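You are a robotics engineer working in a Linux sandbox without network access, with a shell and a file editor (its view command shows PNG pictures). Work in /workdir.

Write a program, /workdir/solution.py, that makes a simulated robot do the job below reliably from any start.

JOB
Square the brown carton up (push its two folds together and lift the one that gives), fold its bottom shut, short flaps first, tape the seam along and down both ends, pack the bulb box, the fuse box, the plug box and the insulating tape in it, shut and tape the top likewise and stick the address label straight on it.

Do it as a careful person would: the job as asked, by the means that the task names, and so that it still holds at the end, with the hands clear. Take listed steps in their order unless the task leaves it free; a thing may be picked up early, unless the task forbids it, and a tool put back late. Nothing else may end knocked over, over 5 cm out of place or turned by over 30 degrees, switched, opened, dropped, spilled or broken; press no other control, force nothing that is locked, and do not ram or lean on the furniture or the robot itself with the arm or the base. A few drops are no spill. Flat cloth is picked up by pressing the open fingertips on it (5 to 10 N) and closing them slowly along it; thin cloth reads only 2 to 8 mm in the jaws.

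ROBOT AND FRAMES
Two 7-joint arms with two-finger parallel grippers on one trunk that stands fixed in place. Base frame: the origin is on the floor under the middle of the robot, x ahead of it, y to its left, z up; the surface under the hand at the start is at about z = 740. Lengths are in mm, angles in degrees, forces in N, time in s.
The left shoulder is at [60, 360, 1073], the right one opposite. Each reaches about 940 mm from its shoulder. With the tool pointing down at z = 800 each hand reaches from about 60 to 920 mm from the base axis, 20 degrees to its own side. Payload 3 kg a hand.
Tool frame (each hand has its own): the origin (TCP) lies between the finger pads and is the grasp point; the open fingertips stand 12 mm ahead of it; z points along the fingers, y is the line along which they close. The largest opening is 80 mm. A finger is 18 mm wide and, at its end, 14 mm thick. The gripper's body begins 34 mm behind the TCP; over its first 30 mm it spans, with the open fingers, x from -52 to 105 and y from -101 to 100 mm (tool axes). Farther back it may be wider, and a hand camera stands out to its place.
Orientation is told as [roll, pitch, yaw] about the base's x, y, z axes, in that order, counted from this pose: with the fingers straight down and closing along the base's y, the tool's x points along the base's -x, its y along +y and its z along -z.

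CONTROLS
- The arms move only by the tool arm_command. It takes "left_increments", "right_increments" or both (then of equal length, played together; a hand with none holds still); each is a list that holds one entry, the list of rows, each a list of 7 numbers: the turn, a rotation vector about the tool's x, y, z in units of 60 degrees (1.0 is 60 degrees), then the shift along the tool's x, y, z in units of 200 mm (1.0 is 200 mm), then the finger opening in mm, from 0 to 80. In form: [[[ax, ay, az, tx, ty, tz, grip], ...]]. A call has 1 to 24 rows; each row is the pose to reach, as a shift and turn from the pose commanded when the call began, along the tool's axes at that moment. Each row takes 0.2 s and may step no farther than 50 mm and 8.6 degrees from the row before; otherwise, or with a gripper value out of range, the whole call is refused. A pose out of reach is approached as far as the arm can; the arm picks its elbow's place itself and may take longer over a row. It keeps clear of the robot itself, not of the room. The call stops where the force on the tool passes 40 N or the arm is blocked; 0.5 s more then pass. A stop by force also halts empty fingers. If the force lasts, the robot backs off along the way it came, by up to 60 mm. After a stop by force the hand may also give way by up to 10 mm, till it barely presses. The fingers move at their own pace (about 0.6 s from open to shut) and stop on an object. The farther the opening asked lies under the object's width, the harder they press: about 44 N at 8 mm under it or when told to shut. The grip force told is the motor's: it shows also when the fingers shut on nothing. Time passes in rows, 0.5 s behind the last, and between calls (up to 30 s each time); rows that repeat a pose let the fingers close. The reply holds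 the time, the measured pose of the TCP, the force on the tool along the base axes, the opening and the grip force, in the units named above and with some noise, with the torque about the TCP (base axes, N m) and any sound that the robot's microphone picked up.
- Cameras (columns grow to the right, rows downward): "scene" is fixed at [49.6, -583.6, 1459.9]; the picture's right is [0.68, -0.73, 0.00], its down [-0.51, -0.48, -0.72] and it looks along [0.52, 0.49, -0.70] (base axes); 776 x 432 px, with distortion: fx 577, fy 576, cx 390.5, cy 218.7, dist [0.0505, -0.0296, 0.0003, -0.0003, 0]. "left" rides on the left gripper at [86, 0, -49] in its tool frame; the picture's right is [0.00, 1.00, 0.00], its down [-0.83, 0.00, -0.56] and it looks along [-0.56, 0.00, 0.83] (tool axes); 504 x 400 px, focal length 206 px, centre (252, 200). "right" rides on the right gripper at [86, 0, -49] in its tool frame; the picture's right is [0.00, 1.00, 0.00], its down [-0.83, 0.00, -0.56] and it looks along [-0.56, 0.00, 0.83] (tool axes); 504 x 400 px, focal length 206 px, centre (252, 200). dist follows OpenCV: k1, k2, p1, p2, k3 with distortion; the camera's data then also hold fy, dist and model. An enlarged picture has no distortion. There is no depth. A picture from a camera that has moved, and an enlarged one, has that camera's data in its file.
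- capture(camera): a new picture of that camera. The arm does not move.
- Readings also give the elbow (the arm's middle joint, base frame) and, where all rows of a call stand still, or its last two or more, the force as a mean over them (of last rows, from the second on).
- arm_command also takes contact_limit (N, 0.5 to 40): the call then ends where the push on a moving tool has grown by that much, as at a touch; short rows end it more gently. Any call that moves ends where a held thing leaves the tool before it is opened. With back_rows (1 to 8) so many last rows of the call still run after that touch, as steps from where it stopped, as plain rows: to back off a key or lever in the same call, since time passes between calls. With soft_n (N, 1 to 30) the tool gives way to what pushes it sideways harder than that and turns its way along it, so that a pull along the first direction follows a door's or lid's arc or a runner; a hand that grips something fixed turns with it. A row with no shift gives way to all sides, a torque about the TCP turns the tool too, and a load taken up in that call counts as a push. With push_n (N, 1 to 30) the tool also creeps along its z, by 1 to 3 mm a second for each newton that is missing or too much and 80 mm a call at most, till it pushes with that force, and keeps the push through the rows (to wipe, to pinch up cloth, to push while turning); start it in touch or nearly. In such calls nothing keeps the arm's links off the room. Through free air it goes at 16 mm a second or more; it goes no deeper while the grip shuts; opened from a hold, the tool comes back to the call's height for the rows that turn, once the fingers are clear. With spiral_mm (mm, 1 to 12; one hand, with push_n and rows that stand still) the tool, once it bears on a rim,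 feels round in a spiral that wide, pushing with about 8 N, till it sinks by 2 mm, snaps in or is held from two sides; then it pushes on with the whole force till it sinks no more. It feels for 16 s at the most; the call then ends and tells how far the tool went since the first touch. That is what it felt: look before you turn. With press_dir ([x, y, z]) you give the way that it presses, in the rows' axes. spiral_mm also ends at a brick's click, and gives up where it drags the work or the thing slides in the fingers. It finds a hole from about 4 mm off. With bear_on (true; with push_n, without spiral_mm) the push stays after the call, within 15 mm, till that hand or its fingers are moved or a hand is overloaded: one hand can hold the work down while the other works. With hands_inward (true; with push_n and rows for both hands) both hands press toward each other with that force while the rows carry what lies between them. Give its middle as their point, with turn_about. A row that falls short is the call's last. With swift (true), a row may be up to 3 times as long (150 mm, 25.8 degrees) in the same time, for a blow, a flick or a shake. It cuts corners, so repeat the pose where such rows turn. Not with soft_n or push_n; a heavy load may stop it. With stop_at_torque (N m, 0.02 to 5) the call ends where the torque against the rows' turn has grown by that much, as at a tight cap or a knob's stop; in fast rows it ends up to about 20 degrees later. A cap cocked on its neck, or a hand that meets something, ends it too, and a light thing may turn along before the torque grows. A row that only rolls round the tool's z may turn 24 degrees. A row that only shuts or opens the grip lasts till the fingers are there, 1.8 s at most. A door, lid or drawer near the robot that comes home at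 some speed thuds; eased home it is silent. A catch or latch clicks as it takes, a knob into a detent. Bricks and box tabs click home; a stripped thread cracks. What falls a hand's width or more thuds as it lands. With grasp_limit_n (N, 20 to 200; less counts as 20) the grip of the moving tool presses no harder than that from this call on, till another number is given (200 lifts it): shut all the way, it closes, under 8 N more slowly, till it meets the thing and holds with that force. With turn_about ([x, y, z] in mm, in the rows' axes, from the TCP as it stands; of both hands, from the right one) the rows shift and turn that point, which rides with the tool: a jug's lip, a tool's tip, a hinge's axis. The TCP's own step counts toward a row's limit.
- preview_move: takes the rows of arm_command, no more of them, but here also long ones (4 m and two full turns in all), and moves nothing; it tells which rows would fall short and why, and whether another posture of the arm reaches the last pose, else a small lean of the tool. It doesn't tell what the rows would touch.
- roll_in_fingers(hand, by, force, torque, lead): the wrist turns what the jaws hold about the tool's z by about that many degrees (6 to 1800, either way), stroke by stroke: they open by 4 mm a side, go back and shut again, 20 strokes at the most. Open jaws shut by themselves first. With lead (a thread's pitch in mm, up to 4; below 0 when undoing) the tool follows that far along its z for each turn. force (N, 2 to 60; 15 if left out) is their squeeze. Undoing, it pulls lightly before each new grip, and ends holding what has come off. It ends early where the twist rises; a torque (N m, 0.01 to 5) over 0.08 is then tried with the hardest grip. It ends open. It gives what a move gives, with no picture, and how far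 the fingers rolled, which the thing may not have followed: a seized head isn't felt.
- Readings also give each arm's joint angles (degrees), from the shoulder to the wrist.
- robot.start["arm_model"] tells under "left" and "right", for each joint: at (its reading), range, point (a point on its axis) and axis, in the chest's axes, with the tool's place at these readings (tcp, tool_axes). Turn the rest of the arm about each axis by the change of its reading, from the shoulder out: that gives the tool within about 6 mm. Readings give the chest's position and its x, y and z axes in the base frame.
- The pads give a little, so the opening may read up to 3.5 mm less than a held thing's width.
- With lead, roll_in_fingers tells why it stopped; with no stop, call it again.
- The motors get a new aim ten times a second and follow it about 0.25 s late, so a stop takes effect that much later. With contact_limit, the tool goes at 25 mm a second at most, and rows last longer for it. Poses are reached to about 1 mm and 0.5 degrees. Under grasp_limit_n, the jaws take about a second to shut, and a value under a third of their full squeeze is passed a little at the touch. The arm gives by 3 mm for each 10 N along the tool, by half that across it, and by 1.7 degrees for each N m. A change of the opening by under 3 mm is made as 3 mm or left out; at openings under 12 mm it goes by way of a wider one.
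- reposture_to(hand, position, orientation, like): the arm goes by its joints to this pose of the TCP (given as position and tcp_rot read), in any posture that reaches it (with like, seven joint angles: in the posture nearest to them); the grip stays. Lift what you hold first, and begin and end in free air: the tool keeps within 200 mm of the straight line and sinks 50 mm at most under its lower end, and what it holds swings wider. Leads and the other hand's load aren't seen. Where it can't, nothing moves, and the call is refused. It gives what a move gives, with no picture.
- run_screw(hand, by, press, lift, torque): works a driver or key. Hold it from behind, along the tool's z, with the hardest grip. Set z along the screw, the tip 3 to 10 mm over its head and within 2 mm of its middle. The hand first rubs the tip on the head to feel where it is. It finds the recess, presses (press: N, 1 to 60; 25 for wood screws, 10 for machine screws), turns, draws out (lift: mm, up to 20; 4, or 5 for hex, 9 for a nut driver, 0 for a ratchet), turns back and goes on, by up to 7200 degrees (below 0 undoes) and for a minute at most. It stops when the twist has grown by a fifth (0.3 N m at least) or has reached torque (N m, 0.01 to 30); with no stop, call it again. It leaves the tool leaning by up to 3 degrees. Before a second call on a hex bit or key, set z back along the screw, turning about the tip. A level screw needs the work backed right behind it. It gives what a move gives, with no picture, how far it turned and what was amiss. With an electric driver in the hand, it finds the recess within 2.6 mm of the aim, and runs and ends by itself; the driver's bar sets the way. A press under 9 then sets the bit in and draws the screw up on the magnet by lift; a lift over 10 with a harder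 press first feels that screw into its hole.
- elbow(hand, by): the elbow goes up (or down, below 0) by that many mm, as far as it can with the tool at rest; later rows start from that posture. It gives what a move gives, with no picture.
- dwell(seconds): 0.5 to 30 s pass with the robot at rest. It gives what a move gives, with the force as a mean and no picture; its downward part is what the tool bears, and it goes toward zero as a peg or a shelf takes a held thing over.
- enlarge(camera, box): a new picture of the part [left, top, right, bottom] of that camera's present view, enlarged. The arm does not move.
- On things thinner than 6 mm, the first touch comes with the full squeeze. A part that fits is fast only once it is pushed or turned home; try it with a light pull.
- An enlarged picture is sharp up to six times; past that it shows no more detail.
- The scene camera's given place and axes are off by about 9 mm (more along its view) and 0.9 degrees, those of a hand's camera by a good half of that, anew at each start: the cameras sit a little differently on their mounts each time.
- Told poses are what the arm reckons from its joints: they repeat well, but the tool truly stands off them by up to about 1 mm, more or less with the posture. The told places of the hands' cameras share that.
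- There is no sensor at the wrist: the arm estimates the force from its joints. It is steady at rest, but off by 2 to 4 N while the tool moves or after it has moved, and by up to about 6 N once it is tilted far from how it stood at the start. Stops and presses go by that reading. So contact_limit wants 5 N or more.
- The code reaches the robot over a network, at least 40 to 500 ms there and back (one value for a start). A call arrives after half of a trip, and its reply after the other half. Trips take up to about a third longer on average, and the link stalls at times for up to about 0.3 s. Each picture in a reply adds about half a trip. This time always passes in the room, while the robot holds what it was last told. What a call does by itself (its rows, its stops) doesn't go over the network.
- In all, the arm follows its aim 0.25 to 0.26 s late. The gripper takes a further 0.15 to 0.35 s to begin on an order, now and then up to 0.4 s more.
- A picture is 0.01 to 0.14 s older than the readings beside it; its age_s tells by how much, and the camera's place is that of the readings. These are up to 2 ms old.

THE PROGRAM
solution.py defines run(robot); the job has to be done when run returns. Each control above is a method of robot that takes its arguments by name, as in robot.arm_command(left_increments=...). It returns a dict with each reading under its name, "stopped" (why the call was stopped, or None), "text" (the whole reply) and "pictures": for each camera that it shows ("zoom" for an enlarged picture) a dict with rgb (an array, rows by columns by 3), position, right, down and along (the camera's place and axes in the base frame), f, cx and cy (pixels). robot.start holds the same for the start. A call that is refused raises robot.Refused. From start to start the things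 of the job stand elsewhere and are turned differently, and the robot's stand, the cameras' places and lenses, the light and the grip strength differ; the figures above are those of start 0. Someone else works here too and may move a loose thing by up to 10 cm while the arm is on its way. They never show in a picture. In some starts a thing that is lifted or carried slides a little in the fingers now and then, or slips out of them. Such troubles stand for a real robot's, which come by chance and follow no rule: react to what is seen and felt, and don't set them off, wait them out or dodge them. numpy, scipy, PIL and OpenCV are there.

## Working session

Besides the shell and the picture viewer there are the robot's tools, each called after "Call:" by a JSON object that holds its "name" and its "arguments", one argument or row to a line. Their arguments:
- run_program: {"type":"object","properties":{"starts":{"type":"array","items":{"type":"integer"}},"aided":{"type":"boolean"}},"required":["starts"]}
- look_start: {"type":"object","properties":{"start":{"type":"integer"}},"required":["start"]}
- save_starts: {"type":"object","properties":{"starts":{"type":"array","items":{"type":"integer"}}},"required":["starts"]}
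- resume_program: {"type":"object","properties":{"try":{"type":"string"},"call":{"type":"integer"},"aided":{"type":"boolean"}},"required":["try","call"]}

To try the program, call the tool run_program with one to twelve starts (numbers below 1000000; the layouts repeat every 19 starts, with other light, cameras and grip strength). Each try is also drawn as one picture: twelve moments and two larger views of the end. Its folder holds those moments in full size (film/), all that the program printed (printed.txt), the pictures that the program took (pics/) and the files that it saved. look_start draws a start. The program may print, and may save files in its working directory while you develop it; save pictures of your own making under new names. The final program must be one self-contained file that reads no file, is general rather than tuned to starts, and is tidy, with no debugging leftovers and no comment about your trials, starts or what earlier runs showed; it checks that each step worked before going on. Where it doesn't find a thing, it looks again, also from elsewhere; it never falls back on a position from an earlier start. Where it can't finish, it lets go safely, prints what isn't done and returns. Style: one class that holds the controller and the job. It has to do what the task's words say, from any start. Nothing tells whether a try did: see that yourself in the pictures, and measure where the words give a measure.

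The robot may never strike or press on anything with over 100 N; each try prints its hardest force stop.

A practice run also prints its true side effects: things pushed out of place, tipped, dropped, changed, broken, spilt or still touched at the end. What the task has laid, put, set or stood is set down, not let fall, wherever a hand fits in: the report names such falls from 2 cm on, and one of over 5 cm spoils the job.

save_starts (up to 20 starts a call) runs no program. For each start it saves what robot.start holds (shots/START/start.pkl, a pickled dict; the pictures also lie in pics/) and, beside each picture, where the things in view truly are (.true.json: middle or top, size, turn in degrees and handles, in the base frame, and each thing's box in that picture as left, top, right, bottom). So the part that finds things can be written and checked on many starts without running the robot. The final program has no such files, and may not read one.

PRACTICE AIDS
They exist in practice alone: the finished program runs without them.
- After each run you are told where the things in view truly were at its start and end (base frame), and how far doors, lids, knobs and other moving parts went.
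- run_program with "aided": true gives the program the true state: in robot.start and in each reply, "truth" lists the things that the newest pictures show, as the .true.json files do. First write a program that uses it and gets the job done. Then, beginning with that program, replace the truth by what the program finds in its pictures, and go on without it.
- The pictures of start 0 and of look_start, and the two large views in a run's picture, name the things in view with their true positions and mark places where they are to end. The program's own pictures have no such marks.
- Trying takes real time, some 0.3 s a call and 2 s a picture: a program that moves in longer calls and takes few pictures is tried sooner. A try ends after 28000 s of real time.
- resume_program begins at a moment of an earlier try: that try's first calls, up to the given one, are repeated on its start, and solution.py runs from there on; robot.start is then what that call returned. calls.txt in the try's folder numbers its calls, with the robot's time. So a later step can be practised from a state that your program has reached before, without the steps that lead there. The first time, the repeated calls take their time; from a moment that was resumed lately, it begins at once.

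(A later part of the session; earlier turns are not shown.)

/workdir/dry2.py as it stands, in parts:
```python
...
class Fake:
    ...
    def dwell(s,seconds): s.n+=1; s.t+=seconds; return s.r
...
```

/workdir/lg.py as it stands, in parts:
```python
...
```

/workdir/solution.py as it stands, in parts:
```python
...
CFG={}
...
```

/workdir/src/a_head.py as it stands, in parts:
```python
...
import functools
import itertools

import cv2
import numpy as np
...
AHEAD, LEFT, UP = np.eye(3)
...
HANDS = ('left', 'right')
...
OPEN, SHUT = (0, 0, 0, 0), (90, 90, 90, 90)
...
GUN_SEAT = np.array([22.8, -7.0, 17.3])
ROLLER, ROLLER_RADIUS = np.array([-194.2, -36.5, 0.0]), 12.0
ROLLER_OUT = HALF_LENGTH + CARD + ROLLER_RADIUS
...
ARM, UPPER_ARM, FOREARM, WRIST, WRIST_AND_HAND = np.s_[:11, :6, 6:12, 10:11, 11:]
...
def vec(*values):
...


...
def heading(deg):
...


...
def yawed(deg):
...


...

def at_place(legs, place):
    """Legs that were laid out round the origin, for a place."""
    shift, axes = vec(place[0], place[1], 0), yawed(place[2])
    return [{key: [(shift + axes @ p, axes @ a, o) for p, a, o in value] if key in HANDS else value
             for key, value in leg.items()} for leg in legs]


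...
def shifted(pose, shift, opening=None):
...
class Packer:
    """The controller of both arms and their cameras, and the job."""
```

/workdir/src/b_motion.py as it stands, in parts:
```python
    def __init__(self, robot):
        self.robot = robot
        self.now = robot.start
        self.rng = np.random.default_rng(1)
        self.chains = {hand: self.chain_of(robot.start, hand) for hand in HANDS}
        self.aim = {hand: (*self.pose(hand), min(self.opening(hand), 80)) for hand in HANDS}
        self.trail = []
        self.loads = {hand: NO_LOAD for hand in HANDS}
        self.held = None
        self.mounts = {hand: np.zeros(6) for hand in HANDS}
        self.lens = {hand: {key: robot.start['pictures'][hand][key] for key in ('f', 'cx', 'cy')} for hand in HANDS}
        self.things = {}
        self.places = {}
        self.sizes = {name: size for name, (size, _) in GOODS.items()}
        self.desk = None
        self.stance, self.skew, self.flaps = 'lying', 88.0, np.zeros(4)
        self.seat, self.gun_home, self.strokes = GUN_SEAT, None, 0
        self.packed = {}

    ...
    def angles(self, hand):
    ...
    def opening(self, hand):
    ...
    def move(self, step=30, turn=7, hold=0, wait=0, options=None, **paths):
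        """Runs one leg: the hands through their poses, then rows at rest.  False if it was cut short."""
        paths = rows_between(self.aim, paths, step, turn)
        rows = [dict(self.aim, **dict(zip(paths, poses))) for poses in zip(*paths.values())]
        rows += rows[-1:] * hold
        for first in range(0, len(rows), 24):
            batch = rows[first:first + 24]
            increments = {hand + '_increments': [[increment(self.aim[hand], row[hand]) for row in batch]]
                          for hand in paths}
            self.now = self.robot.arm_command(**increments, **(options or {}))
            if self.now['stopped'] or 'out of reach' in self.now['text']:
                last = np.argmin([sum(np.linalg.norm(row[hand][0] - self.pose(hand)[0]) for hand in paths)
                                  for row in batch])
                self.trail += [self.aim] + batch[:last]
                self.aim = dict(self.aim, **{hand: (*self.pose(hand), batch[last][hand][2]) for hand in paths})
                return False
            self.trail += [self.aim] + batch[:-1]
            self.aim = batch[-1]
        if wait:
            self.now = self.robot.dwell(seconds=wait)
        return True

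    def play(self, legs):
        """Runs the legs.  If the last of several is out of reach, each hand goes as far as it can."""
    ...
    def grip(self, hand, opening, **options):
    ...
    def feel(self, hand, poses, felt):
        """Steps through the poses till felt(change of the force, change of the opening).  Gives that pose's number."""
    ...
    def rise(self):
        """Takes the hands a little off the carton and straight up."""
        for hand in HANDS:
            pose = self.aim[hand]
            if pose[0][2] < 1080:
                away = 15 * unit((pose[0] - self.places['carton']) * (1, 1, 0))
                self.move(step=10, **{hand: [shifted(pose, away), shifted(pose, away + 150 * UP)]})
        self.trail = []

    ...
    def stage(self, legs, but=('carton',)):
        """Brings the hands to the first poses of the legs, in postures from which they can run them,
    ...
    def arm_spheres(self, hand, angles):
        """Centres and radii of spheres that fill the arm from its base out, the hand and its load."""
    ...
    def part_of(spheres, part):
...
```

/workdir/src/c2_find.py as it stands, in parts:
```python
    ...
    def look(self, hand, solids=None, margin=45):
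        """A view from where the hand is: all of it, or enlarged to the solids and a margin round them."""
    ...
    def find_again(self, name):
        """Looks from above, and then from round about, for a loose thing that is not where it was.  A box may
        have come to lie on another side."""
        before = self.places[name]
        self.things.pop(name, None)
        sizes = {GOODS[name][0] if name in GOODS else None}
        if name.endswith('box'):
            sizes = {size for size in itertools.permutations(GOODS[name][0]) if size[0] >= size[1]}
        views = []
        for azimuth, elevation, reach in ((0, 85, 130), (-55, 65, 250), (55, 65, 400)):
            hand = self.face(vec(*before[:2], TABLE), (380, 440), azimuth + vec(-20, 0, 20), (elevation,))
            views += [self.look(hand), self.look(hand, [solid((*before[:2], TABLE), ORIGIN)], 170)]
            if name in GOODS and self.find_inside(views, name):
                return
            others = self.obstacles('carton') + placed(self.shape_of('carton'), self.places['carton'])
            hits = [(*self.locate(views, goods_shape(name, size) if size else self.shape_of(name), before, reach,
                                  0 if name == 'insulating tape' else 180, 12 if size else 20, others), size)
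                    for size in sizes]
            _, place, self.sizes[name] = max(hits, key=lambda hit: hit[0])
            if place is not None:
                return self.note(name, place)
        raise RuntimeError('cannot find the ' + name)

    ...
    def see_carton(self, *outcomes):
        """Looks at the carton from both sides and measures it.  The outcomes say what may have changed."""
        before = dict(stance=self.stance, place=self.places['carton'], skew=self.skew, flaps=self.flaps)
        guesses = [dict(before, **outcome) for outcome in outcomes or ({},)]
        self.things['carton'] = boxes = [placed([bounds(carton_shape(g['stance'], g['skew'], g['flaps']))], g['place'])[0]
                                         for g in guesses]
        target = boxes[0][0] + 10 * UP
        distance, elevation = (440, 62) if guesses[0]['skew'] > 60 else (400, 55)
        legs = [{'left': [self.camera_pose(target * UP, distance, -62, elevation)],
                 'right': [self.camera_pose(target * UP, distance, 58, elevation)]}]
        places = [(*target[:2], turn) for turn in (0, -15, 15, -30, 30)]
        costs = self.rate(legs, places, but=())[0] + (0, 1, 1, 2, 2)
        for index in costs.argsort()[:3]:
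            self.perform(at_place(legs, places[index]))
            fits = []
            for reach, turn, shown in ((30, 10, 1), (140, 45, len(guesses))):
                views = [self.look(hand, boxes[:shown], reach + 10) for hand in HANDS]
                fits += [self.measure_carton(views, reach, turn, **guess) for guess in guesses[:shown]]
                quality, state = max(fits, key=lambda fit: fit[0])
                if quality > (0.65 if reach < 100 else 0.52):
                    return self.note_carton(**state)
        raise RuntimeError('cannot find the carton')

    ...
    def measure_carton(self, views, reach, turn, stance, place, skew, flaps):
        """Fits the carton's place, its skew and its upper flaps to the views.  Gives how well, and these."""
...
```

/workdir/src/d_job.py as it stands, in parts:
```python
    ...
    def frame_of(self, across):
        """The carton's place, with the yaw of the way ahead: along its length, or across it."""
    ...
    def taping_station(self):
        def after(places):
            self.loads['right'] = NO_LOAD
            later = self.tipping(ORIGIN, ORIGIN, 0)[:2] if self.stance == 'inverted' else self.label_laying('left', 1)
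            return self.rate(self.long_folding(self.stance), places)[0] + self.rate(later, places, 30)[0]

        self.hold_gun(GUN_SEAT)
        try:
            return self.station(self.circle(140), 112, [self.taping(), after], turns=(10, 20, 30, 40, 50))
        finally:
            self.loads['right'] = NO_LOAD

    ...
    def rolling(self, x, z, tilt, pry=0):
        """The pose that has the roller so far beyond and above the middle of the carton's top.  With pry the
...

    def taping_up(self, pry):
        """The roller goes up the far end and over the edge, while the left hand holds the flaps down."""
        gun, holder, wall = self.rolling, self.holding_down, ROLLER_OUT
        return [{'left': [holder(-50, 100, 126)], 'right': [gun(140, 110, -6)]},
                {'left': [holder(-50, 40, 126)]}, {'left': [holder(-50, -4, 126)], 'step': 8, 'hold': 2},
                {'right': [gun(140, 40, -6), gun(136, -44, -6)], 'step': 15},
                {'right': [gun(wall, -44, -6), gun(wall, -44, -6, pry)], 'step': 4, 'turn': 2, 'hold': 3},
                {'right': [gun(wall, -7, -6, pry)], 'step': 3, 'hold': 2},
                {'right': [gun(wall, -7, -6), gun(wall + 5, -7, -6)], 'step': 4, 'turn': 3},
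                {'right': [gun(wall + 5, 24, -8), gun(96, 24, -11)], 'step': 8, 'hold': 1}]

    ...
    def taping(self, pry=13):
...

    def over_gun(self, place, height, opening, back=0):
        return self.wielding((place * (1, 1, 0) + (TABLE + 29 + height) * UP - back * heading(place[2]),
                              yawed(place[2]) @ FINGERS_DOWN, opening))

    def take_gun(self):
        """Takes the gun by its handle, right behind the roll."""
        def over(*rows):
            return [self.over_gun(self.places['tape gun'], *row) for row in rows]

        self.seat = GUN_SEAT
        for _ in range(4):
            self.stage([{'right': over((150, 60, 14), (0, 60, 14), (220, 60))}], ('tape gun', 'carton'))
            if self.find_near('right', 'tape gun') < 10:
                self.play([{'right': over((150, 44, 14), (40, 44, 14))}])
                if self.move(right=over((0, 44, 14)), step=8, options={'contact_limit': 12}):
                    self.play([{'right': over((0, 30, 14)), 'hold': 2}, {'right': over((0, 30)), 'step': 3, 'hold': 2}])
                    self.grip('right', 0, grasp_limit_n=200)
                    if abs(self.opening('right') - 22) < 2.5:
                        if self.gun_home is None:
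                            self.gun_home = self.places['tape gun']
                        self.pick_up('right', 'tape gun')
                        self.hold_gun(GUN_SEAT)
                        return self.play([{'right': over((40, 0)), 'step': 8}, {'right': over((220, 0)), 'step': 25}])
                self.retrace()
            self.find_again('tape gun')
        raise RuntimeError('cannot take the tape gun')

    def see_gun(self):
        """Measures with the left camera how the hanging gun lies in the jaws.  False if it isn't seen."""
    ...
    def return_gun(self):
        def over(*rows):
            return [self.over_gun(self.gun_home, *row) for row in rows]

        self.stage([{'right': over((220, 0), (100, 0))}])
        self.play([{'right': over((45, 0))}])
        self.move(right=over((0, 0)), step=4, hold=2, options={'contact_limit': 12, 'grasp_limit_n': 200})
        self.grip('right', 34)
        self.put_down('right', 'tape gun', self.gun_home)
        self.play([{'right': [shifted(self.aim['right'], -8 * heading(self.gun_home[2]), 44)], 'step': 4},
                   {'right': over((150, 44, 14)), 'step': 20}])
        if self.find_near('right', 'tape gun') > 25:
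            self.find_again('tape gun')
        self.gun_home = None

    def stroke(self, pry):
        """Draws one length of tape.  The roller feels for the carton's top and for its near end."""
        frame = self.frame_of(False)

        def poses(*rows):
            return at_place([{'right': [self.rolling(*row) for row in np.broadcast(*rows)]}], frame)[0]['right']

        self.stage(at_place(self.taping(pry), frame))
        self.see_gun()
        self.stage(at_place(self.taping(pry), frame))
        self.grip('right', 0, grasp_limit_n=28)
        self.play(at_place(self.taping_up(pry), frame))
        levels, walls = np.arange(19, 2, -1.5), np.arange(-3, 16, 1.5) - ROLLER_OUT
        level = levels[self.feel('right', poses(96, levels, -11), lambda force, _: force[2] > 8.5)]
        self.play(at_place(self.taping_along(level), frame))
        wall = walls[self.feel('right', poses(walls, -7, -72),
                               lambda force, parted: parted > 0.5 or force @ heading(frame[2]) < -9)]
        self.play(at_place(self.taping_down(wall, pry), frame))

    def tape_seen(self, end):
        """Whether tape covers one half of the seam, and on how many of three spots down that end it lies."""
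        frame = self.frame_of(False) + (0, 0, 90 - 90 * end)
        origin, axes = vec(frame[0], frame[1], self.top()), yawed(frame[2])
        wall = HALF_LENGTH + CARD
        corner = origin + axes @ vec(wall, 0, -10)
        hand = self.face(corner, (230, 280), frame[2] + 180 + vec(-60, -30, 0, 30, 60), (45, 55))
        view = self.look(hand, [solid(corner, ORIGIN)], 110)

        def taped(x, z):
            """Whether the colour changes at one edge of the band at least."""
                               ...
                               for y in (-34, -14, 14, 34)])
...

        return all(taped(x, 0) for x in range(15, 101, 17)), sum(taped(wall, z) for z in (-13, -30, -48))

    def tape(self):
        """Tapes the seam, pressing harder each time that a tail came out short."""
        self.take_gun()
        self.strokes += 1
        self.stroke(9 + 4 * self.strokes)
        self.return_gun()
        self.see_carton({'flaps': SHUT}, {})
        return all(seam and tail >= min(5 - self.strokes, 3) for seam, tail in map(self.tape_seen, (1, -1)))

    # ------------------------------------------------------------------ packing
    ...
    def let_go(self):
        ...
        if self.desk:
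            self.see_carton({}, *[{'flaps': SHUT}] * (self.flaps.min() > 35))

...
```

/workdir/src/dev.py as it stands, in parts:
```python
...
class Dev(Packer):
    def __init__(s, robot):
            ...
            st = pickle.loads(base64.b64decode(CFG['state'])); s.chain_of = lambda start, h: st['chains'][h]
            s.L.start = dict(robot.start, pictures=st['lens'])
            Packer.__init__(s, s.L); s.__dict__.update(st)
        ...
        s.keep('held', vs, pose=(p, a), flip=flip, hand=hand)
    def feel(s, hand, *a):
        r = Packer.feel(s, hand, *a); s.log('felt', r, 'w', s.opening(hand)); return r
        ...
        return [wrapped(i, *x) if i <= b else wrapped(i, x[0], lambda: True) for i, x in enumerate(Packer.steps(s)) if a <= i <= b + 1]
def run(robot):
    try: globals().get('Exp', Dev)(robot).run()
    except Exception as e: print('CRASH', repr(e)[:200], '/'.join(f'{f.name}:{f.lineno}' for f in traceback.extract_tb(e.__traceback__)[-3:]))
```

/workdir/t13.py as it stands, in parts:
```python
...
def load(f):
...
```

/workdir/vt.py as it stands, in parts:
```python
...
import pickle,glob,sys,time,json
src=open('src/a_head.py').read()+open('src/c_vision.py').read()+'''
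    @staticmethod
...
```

```bash
cd /workdir && cat dry2.py dr.sh t18.py; cat dryall.txt | cut -c1-330
```

```text
"""kinematic dry run of the real program on true layouts: python3 dry2.py 'starts' [v]"""
import sys,time,json,pickle,traceback,os
os.environ['OMP_NUM_THREADS']=os.environ['OPENBLAS_NUM_THREADS']='1'
exec(''.join(open('src/'+f+'.py').read() for f in('a_head','b_motion','c_vision','c2_find','d_job')))
np.set_printoptions(linewidth=200,suppress=True,precision=0)
X=json.load(open('truth19.json')); VERB='v' in sys.argv
LEAF={3:(897,-205,-90),4:(897,-200,-88),10:(947,-255,-90),13:(985,-205,-88)}
def true_places(s):
    T=X[str(s)]; t=T['brown carton']; c=vec(*t['centre'])+75*heading(t['yaw']); o={'carton':vec(c[0],c[1],t['yaw'])}
    for n in GOODS: o[n]=vec(*T[n]['centre'][:2],T[n]['yaw'])
    t=T['red tape gun']; c=vec(*t['centre'])-55*heading(t['yaw'])-18*heading(t['yaw']+90); o['tape gun']=vec(c[0],c[1],t['yaw'])
    t=T['address label']; o['label']=vec(*t['centre'][:2],t['yaw']+90)
    x,y,a=LEAF[s] if s in LEAF else (*T['carton leaflet']['centre'][:2],T['carton leaflet']['yaw'])
    c=vec(x,y,0)-96*heading(a+90); o['leaflet']=vec(c[0],c[1],a+90)
    return o,T.get('box file',{'centre':[1013]})['centre'][0]-813+267
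class Fake:
    class Refused(Exception): pass
    def __init__(s,st): s.start=st; s.r=dict(st,text='',stopped=None); s.n=0; s.t=0; s.bad=[]
    def put(s,h,q,p,R):
        s.r=dict(s.r); s.r.update({h+'_joint angles':list(q),h+'_position':list(p),h+'_tcp_rot':list(roll_pitch_yaw(R@FINGERS_DOWN))})
    def arm_command(s,**k):
        s.n+=1; P=s.P
        for h in HANDS:
            if h+'_increments' not in k: continue
            rows=k[h+'_increments'][0]; p0,R0,_=P.aim[h]; q=vec(*s.r[h+'_joint angles'])[None]; lo,hi=P.chains[h]['range']; m=99; e=0; pp,RR=p0,R0
            for a in rows:
                a=vec(*a); p=p0+R0@a[3:6]*200; R=R0@Rotation.from_rotvec(np.radians(a[:3]*60)).as_matrix()
                assert np.linalg.norm(p-pp)<50 and angle_between(R,RR)<8.6; pp,RR=p,R
                for _ in range(3): q,off=P.toward(h,q,p[None],R[None])
                m=min(m,np.minimum(q-lo,hi-q).min()); e=max(e,off[0])
            s.put(h,q[0],p,R); s.r[h+'_gripper_width']=max(a[6],s.held.get(h,0)) 
            if m<2 or e>5: s.bad.append((s.n,h,round(m),round(e)))
        s.t+=len(rows)*.2+.8; return s.r
    held={}
    def reposture_to(s,hand,position,orientation,like):
        s.n+=1; s.t+=1.6; s.put(hand,like,position,Rotation.from_euler('xyz',orientation,degrees=True).as_matrix()@FINGERS_DOWN); return s.r
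    def dwell(s,seconds): s.n+=1; s.t+=seconds; return s.r
class Dry(Packer):
    def look(s,*a): return None
    def find_things(s,views):
        for n,p in s.true.items(): s.note(n,p)
        return []
    def calibrate(s,*a): pass
    def desk_edge(s,v): return s.edge
    def find_near(s,*a): return 0
    def find_inside(s,v,n): s.packed[n]=None; return True
    def measure_carton(s,v,r,t,**g): return 1,g
    def holds(s,h): return True
    def feel(s,h,p,f): s.play([{h:[p[3]]}]); return 3
    def fit(s,v,b,st,*a): return s.seat,np.ones(3)*99,np.ones(3)*99
    def sample(s,*a): raise StopIteration
    def project(s,*a): return None
    def tape_seen(s,e):
        try: Packer.tape_seen(s,e)
        except (TypeError,StopIteration): return True,3
    def locate(s,v,sh,f,*a): return (1,f+yawed(f[2])@vec(0,36,0)) if getattr(s,'laid',0) else (0,None)
    def lay_label(s): Packer.lay_label(s); s.laid=1
    def take_gun(s):
        s.robot.held={'right':22}; Packer.take_gun(s); s.robot.held={}
    def station(s,*a,**k):
        p=Packer.station(s,*a,**k); s.out.append(f"{p}"); return p
    def next_transfer(s,n):
        w,i=Packer.next_transfer(s,n); R=w[2][1]; s.out.append(f"{w[1][0]}{w[0]:.0f}"+('' if i else f'>{w[4]}')); return w,i
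    def take(s,n,h,g):
        s.robot.held={h:s.sizes[n][1]}; r=Packer.take(s,n,h,g); return r
    def set_down(s,*a): Packer.set_down(s,*a); s.robot.held={}
    def dragging(s,a,b): s.out.append(f'drag{b-a}'); return Packer.dragging(s,a,b)
    def rate(s,legs,places,tries=16,from_here=False,but=('carton',)):
        r=Packer.rate(s,legs,places,tries,from_here,but)
        if from_here and r[0][0]>15: s.out.append(f"!{sys._getframe(2).f_code.co_name}/{sys._getframe(3).f_code.co_name}{r[0][0]:.0f}")
        return r
def dry(s):
    F=Fake(pickle.load(open(f'shots/{s}/start.pkl','rb'))); P=F.P=Dry(F); P.true,P.edge=true_places(s); P.out=[]; t=time.time()
    first=int(os.environ.get('FIRST',0))
    if first: st,F.r=pickle.load(open(f'dry/{s}_{first}.pkl','rb')); P.__dict__.update(st); P.now=F.r
    for i,(name,step) in list(enumerate(P.steps()))[first:int(os.environ.get('LAST',99))+1]:
        pickle.dump(({k:v for k,v in P.__dict__.items() if k not in('robot','out','now')},{k:v for k,v in F.r.items() if k!='pictures'}),open(f'dry/{s}_{i}.pkl','wb'))
        t1=time.time(); P.out.append(f'|{i}')
        try: step() or P.out.append('NOTOK')
        except RuntimeError as e:
            P.out.append('FAIL '+str(e)+' @'+'/'.join(f.name for f in traceback.extract_tb(e.__traceback__)[1:])); break
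        if VERB: P.out.append('(%.0fs)'%(time.time()-t1))
    print(s,' '.join(P.out).replace('. ',' ').replace('.]',']').replace('  ',' ').replace('  ',' '),f'calls {F.n} t{F.t:.0f} cpu{time.time()-t:.0f}',F.bad[:5],flush=True); return P
if __name__=='__main__':
    for s in eval(sys.argv[1]): dry(s)
#!/bin/bash
# dr.sh 'list' : dry run on two cpus
python3 dry2.py "list($1)[::2]" > d0.txt 2>&1 & python3 dry2.py "list($1)[1::2]" > d1.txt 2>&1; wait; cat d0.txt d1.txt | grep -v -i -e gimbal -e as_euler | sort -n -s -k1,1 | cut -c1-${2:-330}
from dry2 import *
F=Fake(pickle.load(open('shots/6/start.pkl','rb'))); P=F.P=Dry(F); P.out=[]
st,F.r=pickle.load(open('dry/6_13.pkl','rb')); P.__dict__.update(st); P.now=F.r
legs=at_place(P.raising(),P.frame_of(False))
for n in P.things:
    print(n,[ round(min((gaps(p+hand_spheres(o)[:,:3]@a.T,P.things[n])-hand_spheres(o)[:,3]).min() for l in legs for p,a,o in l[h])) for h in HANDS])
0 |0 |1 [ 512 -237 0] drag[ -5 -11 26] [ 512 -237 0] |2 [ 407 -213 20] |3 |4 [ 464 -213 40] |5 |6 [ 512 -333 0] |7 [ 567 -237 0] |8 |9 r3 |10 r4 |11 r7 |12 r8 |13 |14 [ 557 -213 0] |15 [ 554 -165 30] |16 |17 |18 calls 497 t1021 cpu123 []
1 |0 |1 [ 437 -279 0] drag[-46 -24 0] [ 437 -279 0] |2 [ 422 -207 10] |3 |4 [ 464 -279 30] |5 |6 [ 482 -375 0] |7 [ 582 -303 0] |8 |9 r4 |10 r4 |11 r8 |12 r5 |13 |14 [ 557 -255 0] |15 [ 524 -231 30] |16 |17 |18 calls 505 t1034 cpu133 []
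2 |0 |1 [ 551 -173 37] |2 [ 407 -186 10] |3 |4 [ 464 -210 40] |5 |6 [ 542 -282 0] |7 [ 597 -186 0] |8 |9 r5 |10 r5 |11 r15 |12 r6 |13 |14 [ 597 -186 0] |15 [ 584 -114 30] |16 |17 |18 calls 502 t1029 cpu107 []
3 |0 |1 [ 502 -229 0] drag[-31 -24 0] [ 502 -229 0] |2 [ 457 -157 10] |3 |4 [ 484 -181 40] |5 |6 [ 517 -301 0] |7 [ 587 -229 0] |8 |9 r4 |10 r5 |11 r8 |12 r6 |13 |14 [ 577 -205 0] |15 [ 544 -181 30] |16 |17 |18 calls 492 t1013 cpu107 []
4 |0 |1 [ 487 -227 -10] drag[-20 11 -28] [ 487 -227 -10] |2 [ 457 -155 10] |3 |4 [ 484 -179 40] |5 |6 [ 517 -299 0] |7 [ 587 -227 0] |8 |9 r6 |10 r4 |11 r7 |12 l14>[ 422 0 -315] r4 |13 |14 [ 577 -203 0] |15 [ 544 -179 30] |16 |17 |18 calls 511 t1051 cpu130 []
5 |0 |1 [ 490 -242 20] |2 [ 457 -177 20] |3 |4 [ 529 -225 30] |5 |6 [ 547 -249 30] |7 [ 587 -201 0] |8 |9 r4 |10 r5 |11 r7 |12 r6 |13 |14 [ 577 -177 0] |15 [ 529 -225 30] |16 |17 |18 calls 491 t1010 cpu95 []
6 |0 |1 [ 447 -186 0] drag[ 65 -21 4] [ 447 -186 0] |2 [ 372 -258 20] |3 |4 [ 489 -258 30] |5 |6 [ 492 -306 0] |7 [ 532 -258 0] |8 |9 r5 |10 r5 |11 r7 |12 r7 |13 |14 [ 522 -162 0] |15 [ 504 -234 30] |16 |17 |18 calls 495 t1019 cpu119 []
7 |0 |1 [ 477 -133 0] drag[ 78 47 -11] [ 477 -133 0] |2 [ 357 -157 10] |3 |4 [ 399 -157 50] |5 |6 FAIL no room on the desk @tip_on_end/station/station calls 219 t445 cpu47 [(202, 'right', 10, 16), (206, 'right', -13, 2)]
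8 |0 |1 [ 502 -228 0] drag[-36 -5 -13] [ 502 -228 0] |2 [ 457 -156 10] |3 |4 [ 484 -180 40] |5 |6 [ 532 -300 0] |7 [ 572 -228 0] |8 |9 r4 |10 r5 |11 l4>[ 422 0 -180] r6 |12 r5 |13 |14 [ 562 -204 0] |15 [ 559 -156 30] |16 |17 |18 calls 504 t1037 cpu93 []
9 |0 |1 [ 461 -178 0] !work/square_up21 |2 [ 372 -225 20] |3 |4 [ 474 -201 40] |5 |6 [ 522 -249 30] |7 [ 547 -225 0] |8 |9 r5 |10 r4 |11 l6>[422 25 -90] r6 |12 FAIL cannot take the insulating tape @pack/next_transfer/next_transfer calls 307 t631 cpu83 []
10 |0 |1 [ 552 -255 0] drag[-46 -10 11] [ 552 -255 0] |2 [ 507 -183 10] |3 |4 [ 549 -207 30] |5 |6 [ 552 -207 0] |7 [ 592 -207 0] |8 |9 r10 |10 r5 |11 r8 |12 r15 |13 |14 [ 582 -183 0] |15 [ 549 -159 30] |16 |17 |18 calls 480 t995 cpu90 []
11 |0 |1 [ 587 -251 10] drag[ 9 15 6] [ 587 -251 10] !work/square_up15 |2 [ 407 -179 10] |3 |4 [ 449 -299 30] |5 |6 [ 542 -251 30] |7 [ 567 -299 0] |8 |9 r5 |10 r5 |11 l5>[ 372 -75 -270] r5 |12 r5 |13 |14 [ 542 -251 0] |15 [ 509 -251 30] |16 |17 |18 calls 529 t1077 cpu99 []
12 |0 |1 [ 447 -224 0] drag[41 38 14] [ 447 -224 0] |2 [ 402 -224 10] |3 |4 [ 474 -200 40] |5 |6 [ 507 -368 0] |7 [ 562 -296 0] |8 |9 r3 |10 r5 |11 r6 |12 r10 |13 |14 [ 552 -248 10] |15 [ 549 -200 30] |16 |17 |18 calls 498 t1023 cpu86 []
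13 |0 |1 [ 572 -232 20] drag[-48 -3 21] [ 572 -232 20] |2 [ 542 -160 10] |3 |4 [ 584 -232 20] |5 |6 [ 572 -184 0] |7 [ 597 -160 0] |8 |9 r8 |10 r7 |11 r16 |12 FAIL cannot take the insulating tape @pack/next_transfer/next_transfer calls 289 t599 cpu56 []
14 |0 |1 [ 507 -105 20] drag[ 14 -47 33] [ 507 -105 20] drag[ 21 -28 26] [ 507 -105 20] drag[ 26 -29 29] [ 507 -105 20] drag[ 2 16 25] [ 507 -105 20] |2 [ 372 -177 10] |3 |4 [ 459 -201 40] |5 |6 [ 522 -249 0] |7 [ 547 -153 0] |8 |9 r4 |10 r6 |11 l15 |12 r6 |13 |14 [ 537 -129 0] |15 [ 534 -201 30] |16 |17 |18 calls 545 t1103 cpu2
15 |0 |1 [ 417 -277 10] drag[-19 -22 3] [ 417 -277 10] |2 [ 372 -325 20] |3 |4 [ 459 -277 30] |5 |6 [ 522 -325 20] |7 [ 547 -349 -10] |8 |9 r4 |10 r4 |11 r11 |12 r5 |13 |14 [ 477 -301 0] |15 [ 519 -253 30] |16 |17 |18 calls 520 t1057 cpu89 []
16 |0 |1 [ 497 -231 20] drag[29 -8 26] [ 497 -231 20] |2 [ 422 -183 10] |3 |4 [ 464 -207 40] |5 |6 [ 482 -375 0] |7 [ 582 -303 0] |8 |9 r4 |10 r4 |11 r15 |12 r5 |13 |14 [ 557 -255 0] |15 [ 524 -231 30] |16 |17 |18 calls 512 t1046 cpu83 []
17 |0 |1 [ 462 -229 20] drag[ 29 -24 20] [ 462 -229 20] |2 [ 372 -301 10] |3 |4 [ 459 -205 40] |5 |6 [ 507 -349 0] |7 [ 547 -253 0] |8 |9 r3 |10 r4 |11 r12 |12 r13 |13 |14 [ 537 -229 0] |15 [ 534 -205 30] |16 |17 |18 calls 499 t1025 cpu77 []
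18 |0 |1 [ 477 -179 0] drag[78 10 5] [ 477 -179 0] |2 [ 387 -227 20] |3 |4 [ 474 -203 40] |5 |6 [ 522 -227 30] |7 [ 547 -203 0] |8 |9 r4 |10 r5 |11 r9 |12 r5 |13 |14 [ 537 -203 10] |15 [ 534 -203 30] |16 |17 |18 calls 521 t1060 cpu67 []
```

```bash
cd /workdir && cp -r src src_074 && python3 - <<'E'
import re
def sub(f,a,b,n=1):
    s=open('src/'+f).read(); assert s.count(a)>=1,(f,a[:60]); assert n!=1 or s.count(a)==1,(f,a[:60],s.count(a)); open('src/'+f,'w').write(s.replace(a,b))
def between(f,a,b,new):
    s=open('src/'+f).read(); i=s.index(a); j=s.index(b,i); open('src/'+f,'w').write(s[:i]+new+s[j:])
between('d_job.py','    def taping_up(','    def over_gun(','''    def taping(self, level=ROLLER_RADIUS, near=-ROLLER_OUT, pry=12):
        """The stroke, part by part.  The roller goes up the far end, along the seam at a level, down the near
        end and away till the tape parts.  The left hand holds the flaps down ahead of it, then behind it."""
        gun, holder, far = self.rolling, self.holding_down, ROLLER_OUT
        return {
            'to far end': [{'left': [holder(-50, 100, 126)], 'right': [gun(140, 110, -6)]},
                           {'left': [holder(-50, 40, 126)]}, {'left': [holder(-50, -4, 126)], 'step': 8, 'hold': 2},
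                           {'right': [gun(140, 40, -6), gun(136, -44, -6)], 'step': 15}],
            'up': [{'right': [gun(far, -44, -6, pry), gun(far, -8, -6, pry)]}],
            'to top': [{'right': [gun(far, -8, -6), gun(far + 5, -8, -6)], 'step': 4, 'turn': 3},
                       {'right': [gun(far + 5, 26, -8), gun(96, 26, -11)], 'step': 8, 'hold': 1}],
            'tacking': [{'right': [gun(96, level, -11), gun(50, level, -11)], 'step': 5, 'hold': 2}],
            'along': [{'left': [holder(-50, 20, 126)], 'step': 6}, {'left': [shifted(holder(0, 60, 100), 150 * LEFT)]},
                      {'right': [gun(-104, level, -11)], 'step': 7, 'hold': 2},
                      {'right': [gun(-104, level + 12, -11), gun(-125, 26, -35)], 'step': 8},
                      {'left': [holder(60, 50, 80)]}, {'left': [holder(60, -4, 80)], 'step': 6, 'hold': 2},
                      {'right': [gun(-far - 12, 22, -72), gun(-far - 12, -7, -72)], 'step': 10, 'turn': 4, 'hold': 2}],
            'down': [{'right': [gun(near, -7, -72, -pry), gun(near, -42, -72, -pry)]}],
            'away': [{'right': [gun(near - 24, -40, -72, -pry), gun(near - 48, -35, -60), gun(-210, -35, -30),
                                gun(-250, -35, 0)], 'step': 10, 'turn': 4, 'hold': 1},
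                     {'right': [gun(-250, 100, 0)], 'step': 25}, {'left': [holder(60, 130, 80)], 'step': 15}]}

    def whole_stroke(self):
        return sum(self.taping().values(), [])

''')
sub('d_job.py','[self.taping(), after]','[self.whole_stroke(), after]')
between('d_job.py','    def stroke(','    def tape_seen(','''    def press_tail(self, pose_at, heights):
        """Rolls tape onto an end wall.  At each height the hand pries on till the tape is heard to unroll, or
        till something else than the jaws gives way.  Gives the last pry."""
        pry, shut = 0, self.opening('right')
        for height in heights:
            rips = self.rips
            for pry in np.arange(pry, 21, 1.5):
                self.play([{'right': [pose_at(height, pry)], 'step': 4, 'hold': 2}])
                if self.rips > rips or pry - 2.9 * (self.opening('right') - shut) > 6.5:
                    break
        return pry

    def stroke(self):
        """Draws one length of tape.  The roller feels for the carton's top and for its near end."""
        frame = self.frame_of(False)

        def gun(*row):
            return pose_at(self.rolling(*row), frame)

        def go(part, **felt):
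            self.play(at_place(self.taping(**felt)[part], frame))

        self.stage(at_place(self.whole_stroke(), frame))
        self.see_gun()
        self.stage(at_place(self.whole_stroke(), frame))
        go('to far end')
        self.press_tail(lambda z, pry: gun(ROLLER_OUT, z, -6, pry), (-44, -27, -8))
        go('to top')
        rips, levels = self.rips, np.arange(21, 2, -1.5)
        level = levels[self.feel('right', [gun(96, z, -11) for z in levels], lambda force, _: force[2] > 8.5)]
        go('tacking', level=level)
        if self.rips == rips:
            raise RuntimeError('the tape does not stick')
        go('along', level=level)
        rips, walls = self.rips, np.arange(-9, 16, 1.5) - ROLLER_OUT
        near = walls[self.feel('right', [gun(x, -7, -72) for x in walls], lambda force, parted: (
            self.rips > rips or parted > 0.5 or force @ heading(frame[2]) < -8))]
        pry = self.press_tail(lambda z, pry: gun(near, z, -72, -pry), (-7, -25, -42)[self.rips > rips:])
        go('away', near=near, pry=pry)

''')
sub('d_job.py','def press_tail(self, pose_at, heights)','def press_tail(self, pose_of, heights)')
sub('d_job.py','[pose_at(height, pry)]','[pose_of(height, pry)]')
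sub('d_job.py',"return all(taped(x, 0) for x in range(15, 101, 17)), sum(","return sum(taped(x, 0) for x in range(15, 101, 17)) > 3, sum(")
sub('d_job.py','''        """Tapes the seam, pressing harder each time that a tail came out short."""
        self.take_gun()
        self.strokes += 1
        self.stroke(9 + 4 * self.strokes)
        self.return_gun()
        self.see_carton({'flaps': SHUT}, {})
        return all(seam and tail >= min(5 - self.strokes, 3) for seam, tail in map(self.tape_seen, (1, -1)))''',
'''        self.take_gun()
        self.stroke()
        self.strokes += 1
        self.return_gun()
        self.see_carton({'flaps': SHUT}, {})
        return self.flaps[::2].min() > 75 and all(seam and tail >= 4 - min(self.strokes, 2)
                                                  for seam, tail in map(self.tape_seen, (1, -1)))''')
sub('d_job.py',"self.see_carton({}, *[{'flaps': SHUT}] * (self.flaps.min() > 35))","self.see_carton({}, {'flaps': SHUT} if self.flaps.min() > 35 else {})")
sub('d_job.py',"options={'contact_limit': 12, 'grasp_limit_n': 200})\n        self.grip('right', 34)","options={'contact_limit': 12})\n        self.grip('right', 34)")
sub('a_head.py','''def at_place(legs, place):
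    """Legs that were laid out round the origin, for a place."""
    shift, axes = vec(place[0], place[1], 0), yawed(place[2])
    return [{key: [(shift + axes @ p, axes @ a, o) for p, a, o in value] if key in HANDS else value
             for key, value in leg.items()} for leg in legs]''','''def pose_at(pose, place):
    """A pose that was laid out round the origin, for a place."""
    return vec(place[0], place[1], 0) + yawed(place[2]) @ pose[0], yawed(place[2]) @ pose[1], pose[2]


def at_place(legs, place):
    return [{key: [pose_at(pose, place) for pose in value] if key in HANDS else value for key, value in leg.items()}
            for leg in legs]''')
sub('a_head.py','import itertools\n','import itertools\nimport re\n')
sub('b_motion.py',"self.seat, self.gun_home, self.strokes = GUN_SEAT, None, 0","self.seat, self.gun_home, self.strokes, self.rips = GUN_SEAT, None, 0, 0")
sub('b_motion.py',"""(options or {}))
            if self.now['stopped']""","""(options or {}))
            self.rips += len(re.findall(r'\\brip\\b', self.now['text']))
            if self.now['stopped']""")
sub('b_motion.py',"""        for hand in HANDS:
            pose = self.aim[hand]
            if pose[0][2] < 1080:""","""        for hand in HANDS[::-1]:
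            pose = self.aim[hand]
            if self.part_of(self.arm_spheres(hand, self.angles(hand)), WRIST_AND_HAND)[0][:, 2].min() < 1040:""")
sub('c2_find.py',"""            fits = []
            for reach, turn, shown in ((30, 10, 1), (140, 45, len(guesses))):
                views = [self.look(hand, boxes[:shown], reach + 10) for hand in HANDS]
                fits += [self.measure_carton(views, reach, turn, **guess) for guess in guesses[:shown]]""",
"""            fits = []
            for reach, turn in ((30, 10), (140, 45)):
                shown = [i for i, box in enumerate(boxes) if reach > 100 or np.linalg.norm(box[0] - boxes[0][0]) < 45]
                views = [self.look(hand, [boxes[i] for i in shown], reach + 10) for hand in HANDS]
                fits += [self.measure_carton(views, reach, turn, **guesses[i]) for i in shown]""")
sub('c2_find.py',"""            _, place, self.sizes[name] = max(hits, key=lambda hit: hit[0])
            if place is not None:
""","""            _, place, size = max(hits, key=lambda hit: hit[0])
            if place is not None:
                self.sizes[name] = size
""")
sub('dev.py',"    def feel(s, hand, *a):","    def press_tail(s, *a):\n        n = s.rips; r = Packer.press_tail(s, *a); s.log('tail pry', r, 'rips', s.rips - n, 'w', s.opening('right')); return r\n    def feel(s, hand, *a):")
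E
python3 mk.py from=074_start8:5 last=5; grep -n "heard" -r runs/074_start8/calls.txt | head -2
```

```text
074_start8 call 141
```

```bash
cd /workdir && cat > mk.py <<'E'
"""mk.py [final] [last=N] [n=PHASES] [from=RUNDIR:PHASE,...] [exp=file]"""
import sys,json,pickle,base64,glob
A=dict(a.split('=') if '=' in a else (a,1) for a in sys.argv[1:])
src=''.join(open('src/'+f+'.py').read() for f in('a_head','b_motion','c_vision','c2_find','d_job'))
if 'final' not in A:
    C={}
    if 'last' in A: C['last']=int(A['last'])
    if 'from' in A:
        C['many']=[]
        for x in A['from'].split(','):
            r,p=x.split(':'); d=sorted(glob.glob(f'runs/{r}*'),key=len)[0]; n,st=pickle.load(open(f'{d}/state{p}.pkl','rb'))
            c=dict(first=int(p),call=n,state=base64.b64encode(pickle.dumps(st)).decode(),key=[float(v) for h in('left','right') for v in st['aim'][h][0]])
            if 'n' in A: c['last']=int(p)+int(A['n'])-1
            C['many'].append(c); print(d.split('/')[1],'call',n)
    X=json.load(open('truth19.json'))
    src+=f"\nCFG={C!r}\nGUNS={ {int(k):v['red tape gun']['centre'][:2] for k,v in X.items()}!r}\n"+open('src/dev.py').read()
    if 'exp' in A: src+=open(A['exp']).read()
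compile(src,'solution.py','exec'); open('solution.py','w').write(src)
E
python3 - <<'E'
s=open('/workdir/src/dev.py').read()
s=s.replace("def run(robot):\n","def run(robot):\n    if 'many' in CFG and 'left_position' not in robot.start: robot.start = dict(robot.start, **robot.dwell(seconds=0.5))\n    if 'many' in CFG: CFG.update(min(CFG['many'], key=lambda c: np.abs(np.r_[robot.start['left_position'], robot.start['right_position']] - c['key']).sum()))\n")
open('/workdir/src/dev.py','w').write(s)
E
python3 mk.py from=074_start8:5,074_start1:5,074_start15:16 n=1; sed -n '139,143p' runs/074_start8/calls.txt | cut -c1-100; head -3 runs/073_start6/log.txt | cut -c1-100
```

```text
074_start8 call 141
074_start1 call 157
074_start15 call 478
139 301.0 s arm_command
140 301.1 s enlarge
141 301.3 s enlarge
142 303.3 s reposture_to
143 305.6 s reposture_to
```

```bash
cd /workdir && python3 - <<'E'
s=open('/workdir/src/dev.py').read()
s=s.replace("""    if 'many' in CFG and 'left_position' not in robot.start: robot.start = dict(robot.start, **robot.dwell(seconds=0.5))
    if 'many' in CFG: CFG.update(min(CFG['many'], key=lambda c: np.abs(np.r_[robot.start['left_position'], robot.start['right_position']] - c['key']).sum()))
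""","""    if 'many' in CFG:
        r = CFG['start'] = dict(robot.start, **robot.dwell(seconds=0.5))
        CFG.update(min(CFG['many'], key=lambda c: np.abs(np.r_[r['left_position'], r['right_position']] - c['key']).sum())); CFG['call'] += 1
""")
s=s.replace("s.L.start = dict(robot.start, pictures=st['lens'])","s.L.start = dict(CFG['start'], pictures=st['lens'])")
open('/workdir/src/dev.py','w').write(s)
E
python3 mk.py from=074_start8:5,074_start1:5,074_start15:16 n=1
```

```text
074_start8 call 141
074_start1 call 157
074_start15 call 478
```

Call:
{"name": "resume_program", "arguments": {
  "try": "074_start8",
  "call": 141,
  "aided": true
}}

```text
start 8: the program ran to its end; ended at 970 s after 381 calls; force stops 0; side effects: none; picture: runs/075_start8/film.png
truly, at the start (base frame, mm): brown carton middle [521.0, -150.0, 742.0], turned -77.0 degrees; bulb box middle [446.0, 64.0, 760.0], turned -59.0 degrees; brown carton inside top [478.0, -160.0, 818.0], turned -77.0 degrees; fuse box middle [413.0, 178.0, 752.0], turned -68.0 degrees; plug box middle [539.0, 159.0, 760.0], turned 160.0 degrees; insulating tape middle [549.0, 32.0, 749.0], turned -160.0 degrees; address label middle [661.0, 60.0, 815.0], turned -80.0 degrees; brown carton back top flap middle [642.0, -275.0, 751.0], turned to 0.0 degrees (shut 90.0, open 0.0); brown carton back wall middle [556.0, -296.0, 751.0], turned to 178.0 degrees (shut 90.0, open 0.0); brown carton right top flap middle [646.0, -310.0, 744.0], turned to -0.0 degrees (shut 90.0, open 0.0); brown carton right wall middle [564.0, -330.0, 744.0], turned to 2.0 degrees (shut 90.0, open 0.0); brown carton front top flap middle [607.0, -129.0, 742.0], turned to 0.0 degrees (shut 90.0, open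 0.0); brown carton left top flap middle [596.0, -96.0, 748.0], turned to 0.0 degrees (shut 90.0, open 0.0); brown carton back bottom flap middle [469.0, -316.0, 751.0], turned to 0.0 degrees (shut 90.0, open 0.0); brown carton left wall middle [513.0, -116.0, 748.0], turned to 2.0 degrees (shut 90.0, open 0.0); brown carton right bottom flap middle [481.0, -350.0, 744.0], turned to -0.0 degrees (shut 90.0, open 0.0)
truly, at the end (base frame, mm): brown carton middle [432.0, -122.0, 866.0], turned -139.0 degrees; bulb box middle [446.0, 64.0, 760.0], turned -59.0 degrees; brown carton inside top [482.0, -181.0, 911.0], turned -139.0 degrees; fuse box middle [413.0, 178.0, 752.0], turned -68.0 degrees; plug box middle [539.0, 159.0, 760.0], turned 160.0 degrees; insulating tape middle [549.0, 32.0, 749.0], turned -160.0 degrees; address label middle [661.0, 60.0, 815.0], turned -80.0 degrees; brown carton right bottom flap middle [425.0, -231.0, 913.0], turned to 90.1 degrees (shut 90.0, open 0.0); brown carton right wall middle [396.0, -255.0, 866.0], turned to 88.5 degrees (shut 90.0, open 0.0); brown carton back bottom flap middle [505.0, -213.0, 917.0], turned to 90.3 degrees (shut 90.0, open 0.0)
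truly, parts that move: brown carton back top flap turns from 90 (shut) to 0 (open) degrees: 0 at the start, 0 to 2.1 on the way, 1 at the end; brown carton back wall turns from 90 (shut) to 0 (open) degrees: 178 at the start, 45.9 to 178 on the way, 91.5 at the end; brown carton right top flap turns from 90 (shut) to 0 (open) degrees: -0 at the start, -0 to -0 on the way, -0 at the end; brown carton right wall turns from 90 (shut) to 0 (open) degrees: 2 at the start, 2 to 134.1 on the way, 88.5 at the end; brown carton front top flap turns from 90 (shut) to 0 (open) degrees: 0 at the start, 0 to 2.7 on the way, 0.8 at the end; brown carton left top flap turns from 90 (shut) to 0 (open) degrees: 0 at the start, 0 to 0 on the way, 0 at the end; brown carton back bottom flap turns from 90 (shut) to 0 (open) degrees: 0 at the start, 0 to 90.3 on the way, 90.3 at the end; brown carton left wall turns from 90 (shut) to 0 (open) degrees: 2 at the start, 2 to 134.1 on the way, 88.5 at the end
Trouble: stopped (right hand): the held thing left the tool; the commanded pose is now the measured one
Not done: taping the bottom.
```

```bash
cd /workdir; python3 lg.py 075 60 150
```

```text
== 075_start8
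# PHASE 5 taping the bottom
# near tape gun 2.4 [501.5 -556.5 15.6] err [2.4 2 -0.4] q0.55
# gun True [25 -6.9 17.4] true [23.9 -6.7 17.8] g21
# tail pry 6.0 rips 3 w 22.8
# felt 5 w 21.9
# felt 3 w 21.9
# tail pry 19.5 rips 1 w 26.4
221 t438 |r [306 -329 1050] [34 69 -18] F[0 -2 -3] w25.8 g21 >>heard: snap
# near tape gun 4.9 [502.8 -552.8 11.5] err [2.9 2.2 -0.5] q0.51
# carton inverted [482.1 -178.9 -139.8] moved [-1.8 1.9 0.6] err [-0.4 -0.4 0.2] skew 1.1 [81 85 90 82] in0.71 in0.68 W88/92/88 F90/90/90/90 z866.0 ti
# tape 1 True 3
# tape -1 True 2
# NOT OK
# PHASE 5 taping the bottom
# near tape gun 0.5 [503.2 -552.6 11.7] err [3.3 2.4 -0.3] q0.56
# gun True [25.3 -6.9 17.3] true [24 -7.7 17.8] g21
# tail pry 6.0 rips 3 w 22.8
# felt 5 w 21.9
# felt 4 w 22.1
# tail pry 0.0 rips 2 w 22.1
318 t609 |r [319 -317 1051] [1 73 -49] F[-1 -3 -3] w22.1 g21 >>heard: snap
# near tape gun 5.5 [508.6 -551.4 11.2] err [2.7 2.7 -0.8] q0.53
# carton inverted [482.2 -180.8 -139.8] moved [0.1 -1.9 0.1] err [-0.3 -1.3 -0.8] skew 1.1 [62 84 90 82] in0.72 in0.73 W88/92/88 F90/90/90/90 z866.0 t
# NOT OK
# PHASE 5 taping the bottom
# near tape gun 0.5 [508.1 -551.3 11.3] err [2.2 2.7 -0.7] q0.53
# gun True [25.3 -7 18 ] true [23.9 -7.3 18.4] g21
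# tail pry 6.0 rips 3 w 22.8
# felt 5 w 21.9
# felt 4 w 22.1
# tail pry 0.0 rips 2 w 22.1
405 t768 |r [320 -319 1050] [1 72 -49] F[-1 -3 -3] w22.1 g21 >>heard: snap
# near tape gun 6.0 [514 -550.1 10.8] err [2.6 2.1 -0.2] q0.53
# carton inverted [482 -181.8 -139.7] moved [-0.2 -1 0.1] err [-0 -1.3 -0.7] skew 1.2 [60 84 90 81] in0.73 in0.77 W88/92/88 F90/90/90/90 z866.0 tilt90
# NOT OK
# PHASE 5 taping the bottom
# near tape gun 0.2 [514.1 -550 11.1] err [2.7 2.2 0.1] q0.52
# gun True [25.6 -7.3 18 ] true [23.9 -7.7 18.3] g21
# tail pry 7.5 rips 3 w 23.0
# felt 5 w 21.9
# felt 3 w 22.1
# tail pry 0.0 rips 2 w 22.1
492 t924 |r [320 -321 1051] [1 72 -49] F[-1 -4 -1] w22.1 g21 >>heard: snap
501 repostu t940 STOP stopped (right hand): the held thing left the tool
# FAIL RuntimeError('stopped (right hand): the held thing left the tool
# LETGO ('right', 'tape gun')
# again tape gun
# again tape gun [741.1 -668.9 -151.7] None err [225.4 35.2 29.3]
# carton inverted [480.9 -182.7 -139.7] moved [-1.1 -0.9 -0 ] err [0.4 -0.7 -0.7] skew 1.3 [59 84 89 81] in0.76 in0.74 W88/92/88 F90/90/90/90 z866.0 t
```

```bash
cd /workdir && python3 - <<'E'
import re
L=open('runs/075_start8/log.txt').read().split('\n')
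for a,b in((196,221),(306,318)):
  for l in L:
    if l and l[0]!='#' and a<=int(l.split()[0])<=b:
        l=re.sub(r' q\[[^]]*\]','',l); print(re.sub(' +',' ',l.replace('arm_com ',''))[:150])
E
ls runs/075_start8/*again*
```

```text
196 t390 |l [390 -66 992] [0 -28 -40] F[0 -1 1] T[0.18 0.03 0.13] w80.1 g0
197 t395 |r [408 -245 1106] [34 69 -18] F[2 -2 8] T[0.05 0.1 -0.02] w21.9 g21 >>heard: rip, rip, rip, rip
198 t399 |r [337 -304 1102] [67 52 11] F[0 -1 -3] T[-0.15 0.28 0.06] w21.9 g21
199 t401 |l [531 -145 982] [0 -28 -60] F[2 0 1] T[-0.08 0.27 0.11] w80.1 g0
200 t404 |l [532 -145 934] [0 -28 -60] F[1 2 10] T[-0.1 0.09 0.09] w79.7 g0
201 t408 |r [263 -364 997] [84 17 21] F[-1 -2 -2] T[-0.27 0.39 -0.05] w21.9 g21
202 t409 |r [266 -362 998] [84 17 21] F[1 -1 -3] T[-0.2 0.45 0.21] w21.9 g20
203 t410 |r [267 -362 997] [84 17 21] F[-1 -2 -4] T[-0.11 0.48 -0.12] w21.9 g21
204 t411 |r [268 -360 997] [84 17 21] F[0 -3 -3] T[-0.23 0.35 -0.09] w21.9 g21
205 t413 |r [269 -360 997] [84 17 21] F[-2 -2 -2] T[-0.33 0.35 -0.11] w21.9 g21 >>heard: rip
206 t415 |r [269 -360 980] [84 17 21] F[0 -2 -4] T[-0.34 0.5 0.02] w21.9 g21
207 t416 |r [269 -360 979] [85 16 21] F[-3 -3 -2] T[-0.6 0.65 0.02] w22.1 g21 >>heard: rip
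208 t418 |r [269 -360 963] [85 16 21] F[-4 -4 -3] T[-0.42 0.56 -0.05] w22.1 g21
209 t419 |r [268 -360 962] [84 15 22] F[-3 -4 -3] T[-0.42 0.72 0.13] w22.4 g21
210 t420 |r [269 -360 963] [84 13 22] F[-4 -3 -3] T[-0.53 0.77 0.05] w22.8 g21
211 t422 |r [269 -361 963] [84 12 22] F[-2 -5 -4] T[-0.42 0.83 0.03] w23.1 g21
212 t423 |r [268 -360 962] [84 10 22] F[-4 -6 -4] T[-0.4 0.77 -0.17] w23.6 g21
213 t424 |r [269 -361 962] [84 9 22] F[-4 -5 -4] T[-0.53 0.79 -0.18] w24.0 g21
214 t425 |r [269 -360 962] [84 8 22] F[-3 -5 -4] T[-0.41 0.78 0.21] w24.3 g21
215 t426 |r [269 -360 962] [85 6 22] F[-3 -3 -4] T[-0.46 0.86 0.22] w24.7 g21
216 t428 |r [269 -361 962] [84 4 23] F[-2 -5 -4] T[-0.46 0.75 -0.01] w25.0 g21
217 t429 |r [269 -360 962] [85 3 23] F[-3 -3 -3] T[-0.47 0.65 0.0] w25.3 g21
218 t430 |r [268 -360 963] [84 1 23] F[-3 -3 -3] T[-0.56 0.63 0.01] w25.7 g21
219 t431 |r [269 -360 962] [84 0 23] F[-4 -5 -3] T[-0.45 0.6 -0.15] w26.2 g21
220 t433 |r [269 -360 963] [85 -2 23] F[-2 -4 -4] T[-0.37 0.73 0.06] w26.4 g21
221 t438 |r [306 -329 1050] [34 69 -18] F[0 -2 -3] T[-0.13 0.16 -0.05] w25.8 g21 >>heard: snap
306 t581 |r [406 -245 1106] [34 69 -17] F[1 0 7] T[-0.09 0.09 0.03] w21.9 g21 >>heard: rip, rip, rip, rip
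307 t584 |r [336 -304 1102] [67 52 11] F[0 -1 -3] T[-0.23 0.53 0.04] w21.9 g21
308 t586 |l [528 -142 983] [0 -28 -60] F[1 0 2] T[0.0 0.11 0.17] w80.1 g0
309 t589 |l [529 -143 934] [0 -28 -60] F[0 0 9] T[-0.03 0.16 0.24] w80.1 g0
310 t593 |r [263 -365 997] [85 17 22] F[1 -2 -3] T[-0.1 0.41 0.1] w21.9 g21
311 t594 |r [266 -363 997] [85 17 22] F[0 -2 -3] T[-0.23 0.51 -0.03] w21.9 g21
312 t596 |r [268 -362 997] [85 17 22] F[-2 -1 -3] T[-0.31 0.48 -0.14] w21.9 g21
313 t597 |r [268 -361 998] [85 17 22] F[-3 -2 -4] T[-0.16 0.47 -0.24] w21.9 g21
314 t598 |r [269 -360 997] [84 18 22] F[-4 -4 -4] T[-0.24 0.57 -0.21] w21.9 g22
315 t599 |r [270 -360 997] [84 18 22] F[-5 -5 -2] T[-0.49 0.58 -0.24] w22.1 g21 >>heard: rip
316 t601 |r [270 -359 979] [84 18 22] F[-5 -4 -3] T[-0.43 0.67 -0.14] w22.1 g21 >>heard: rip
317 t603 |r [270 -359 962] [84 18 22] F[-4 -4 -2] T[-0.47 0.58 -0.11] w22.1 g21 >>heard: rip
318 t609 |r [319 -317 1051] [1 73 -49] F[-1 -3 -3] T[-0.04 0.23 -0.17] w22.1 g21 >>heard: snap
runs/075_start8/v514_again.pkl
```

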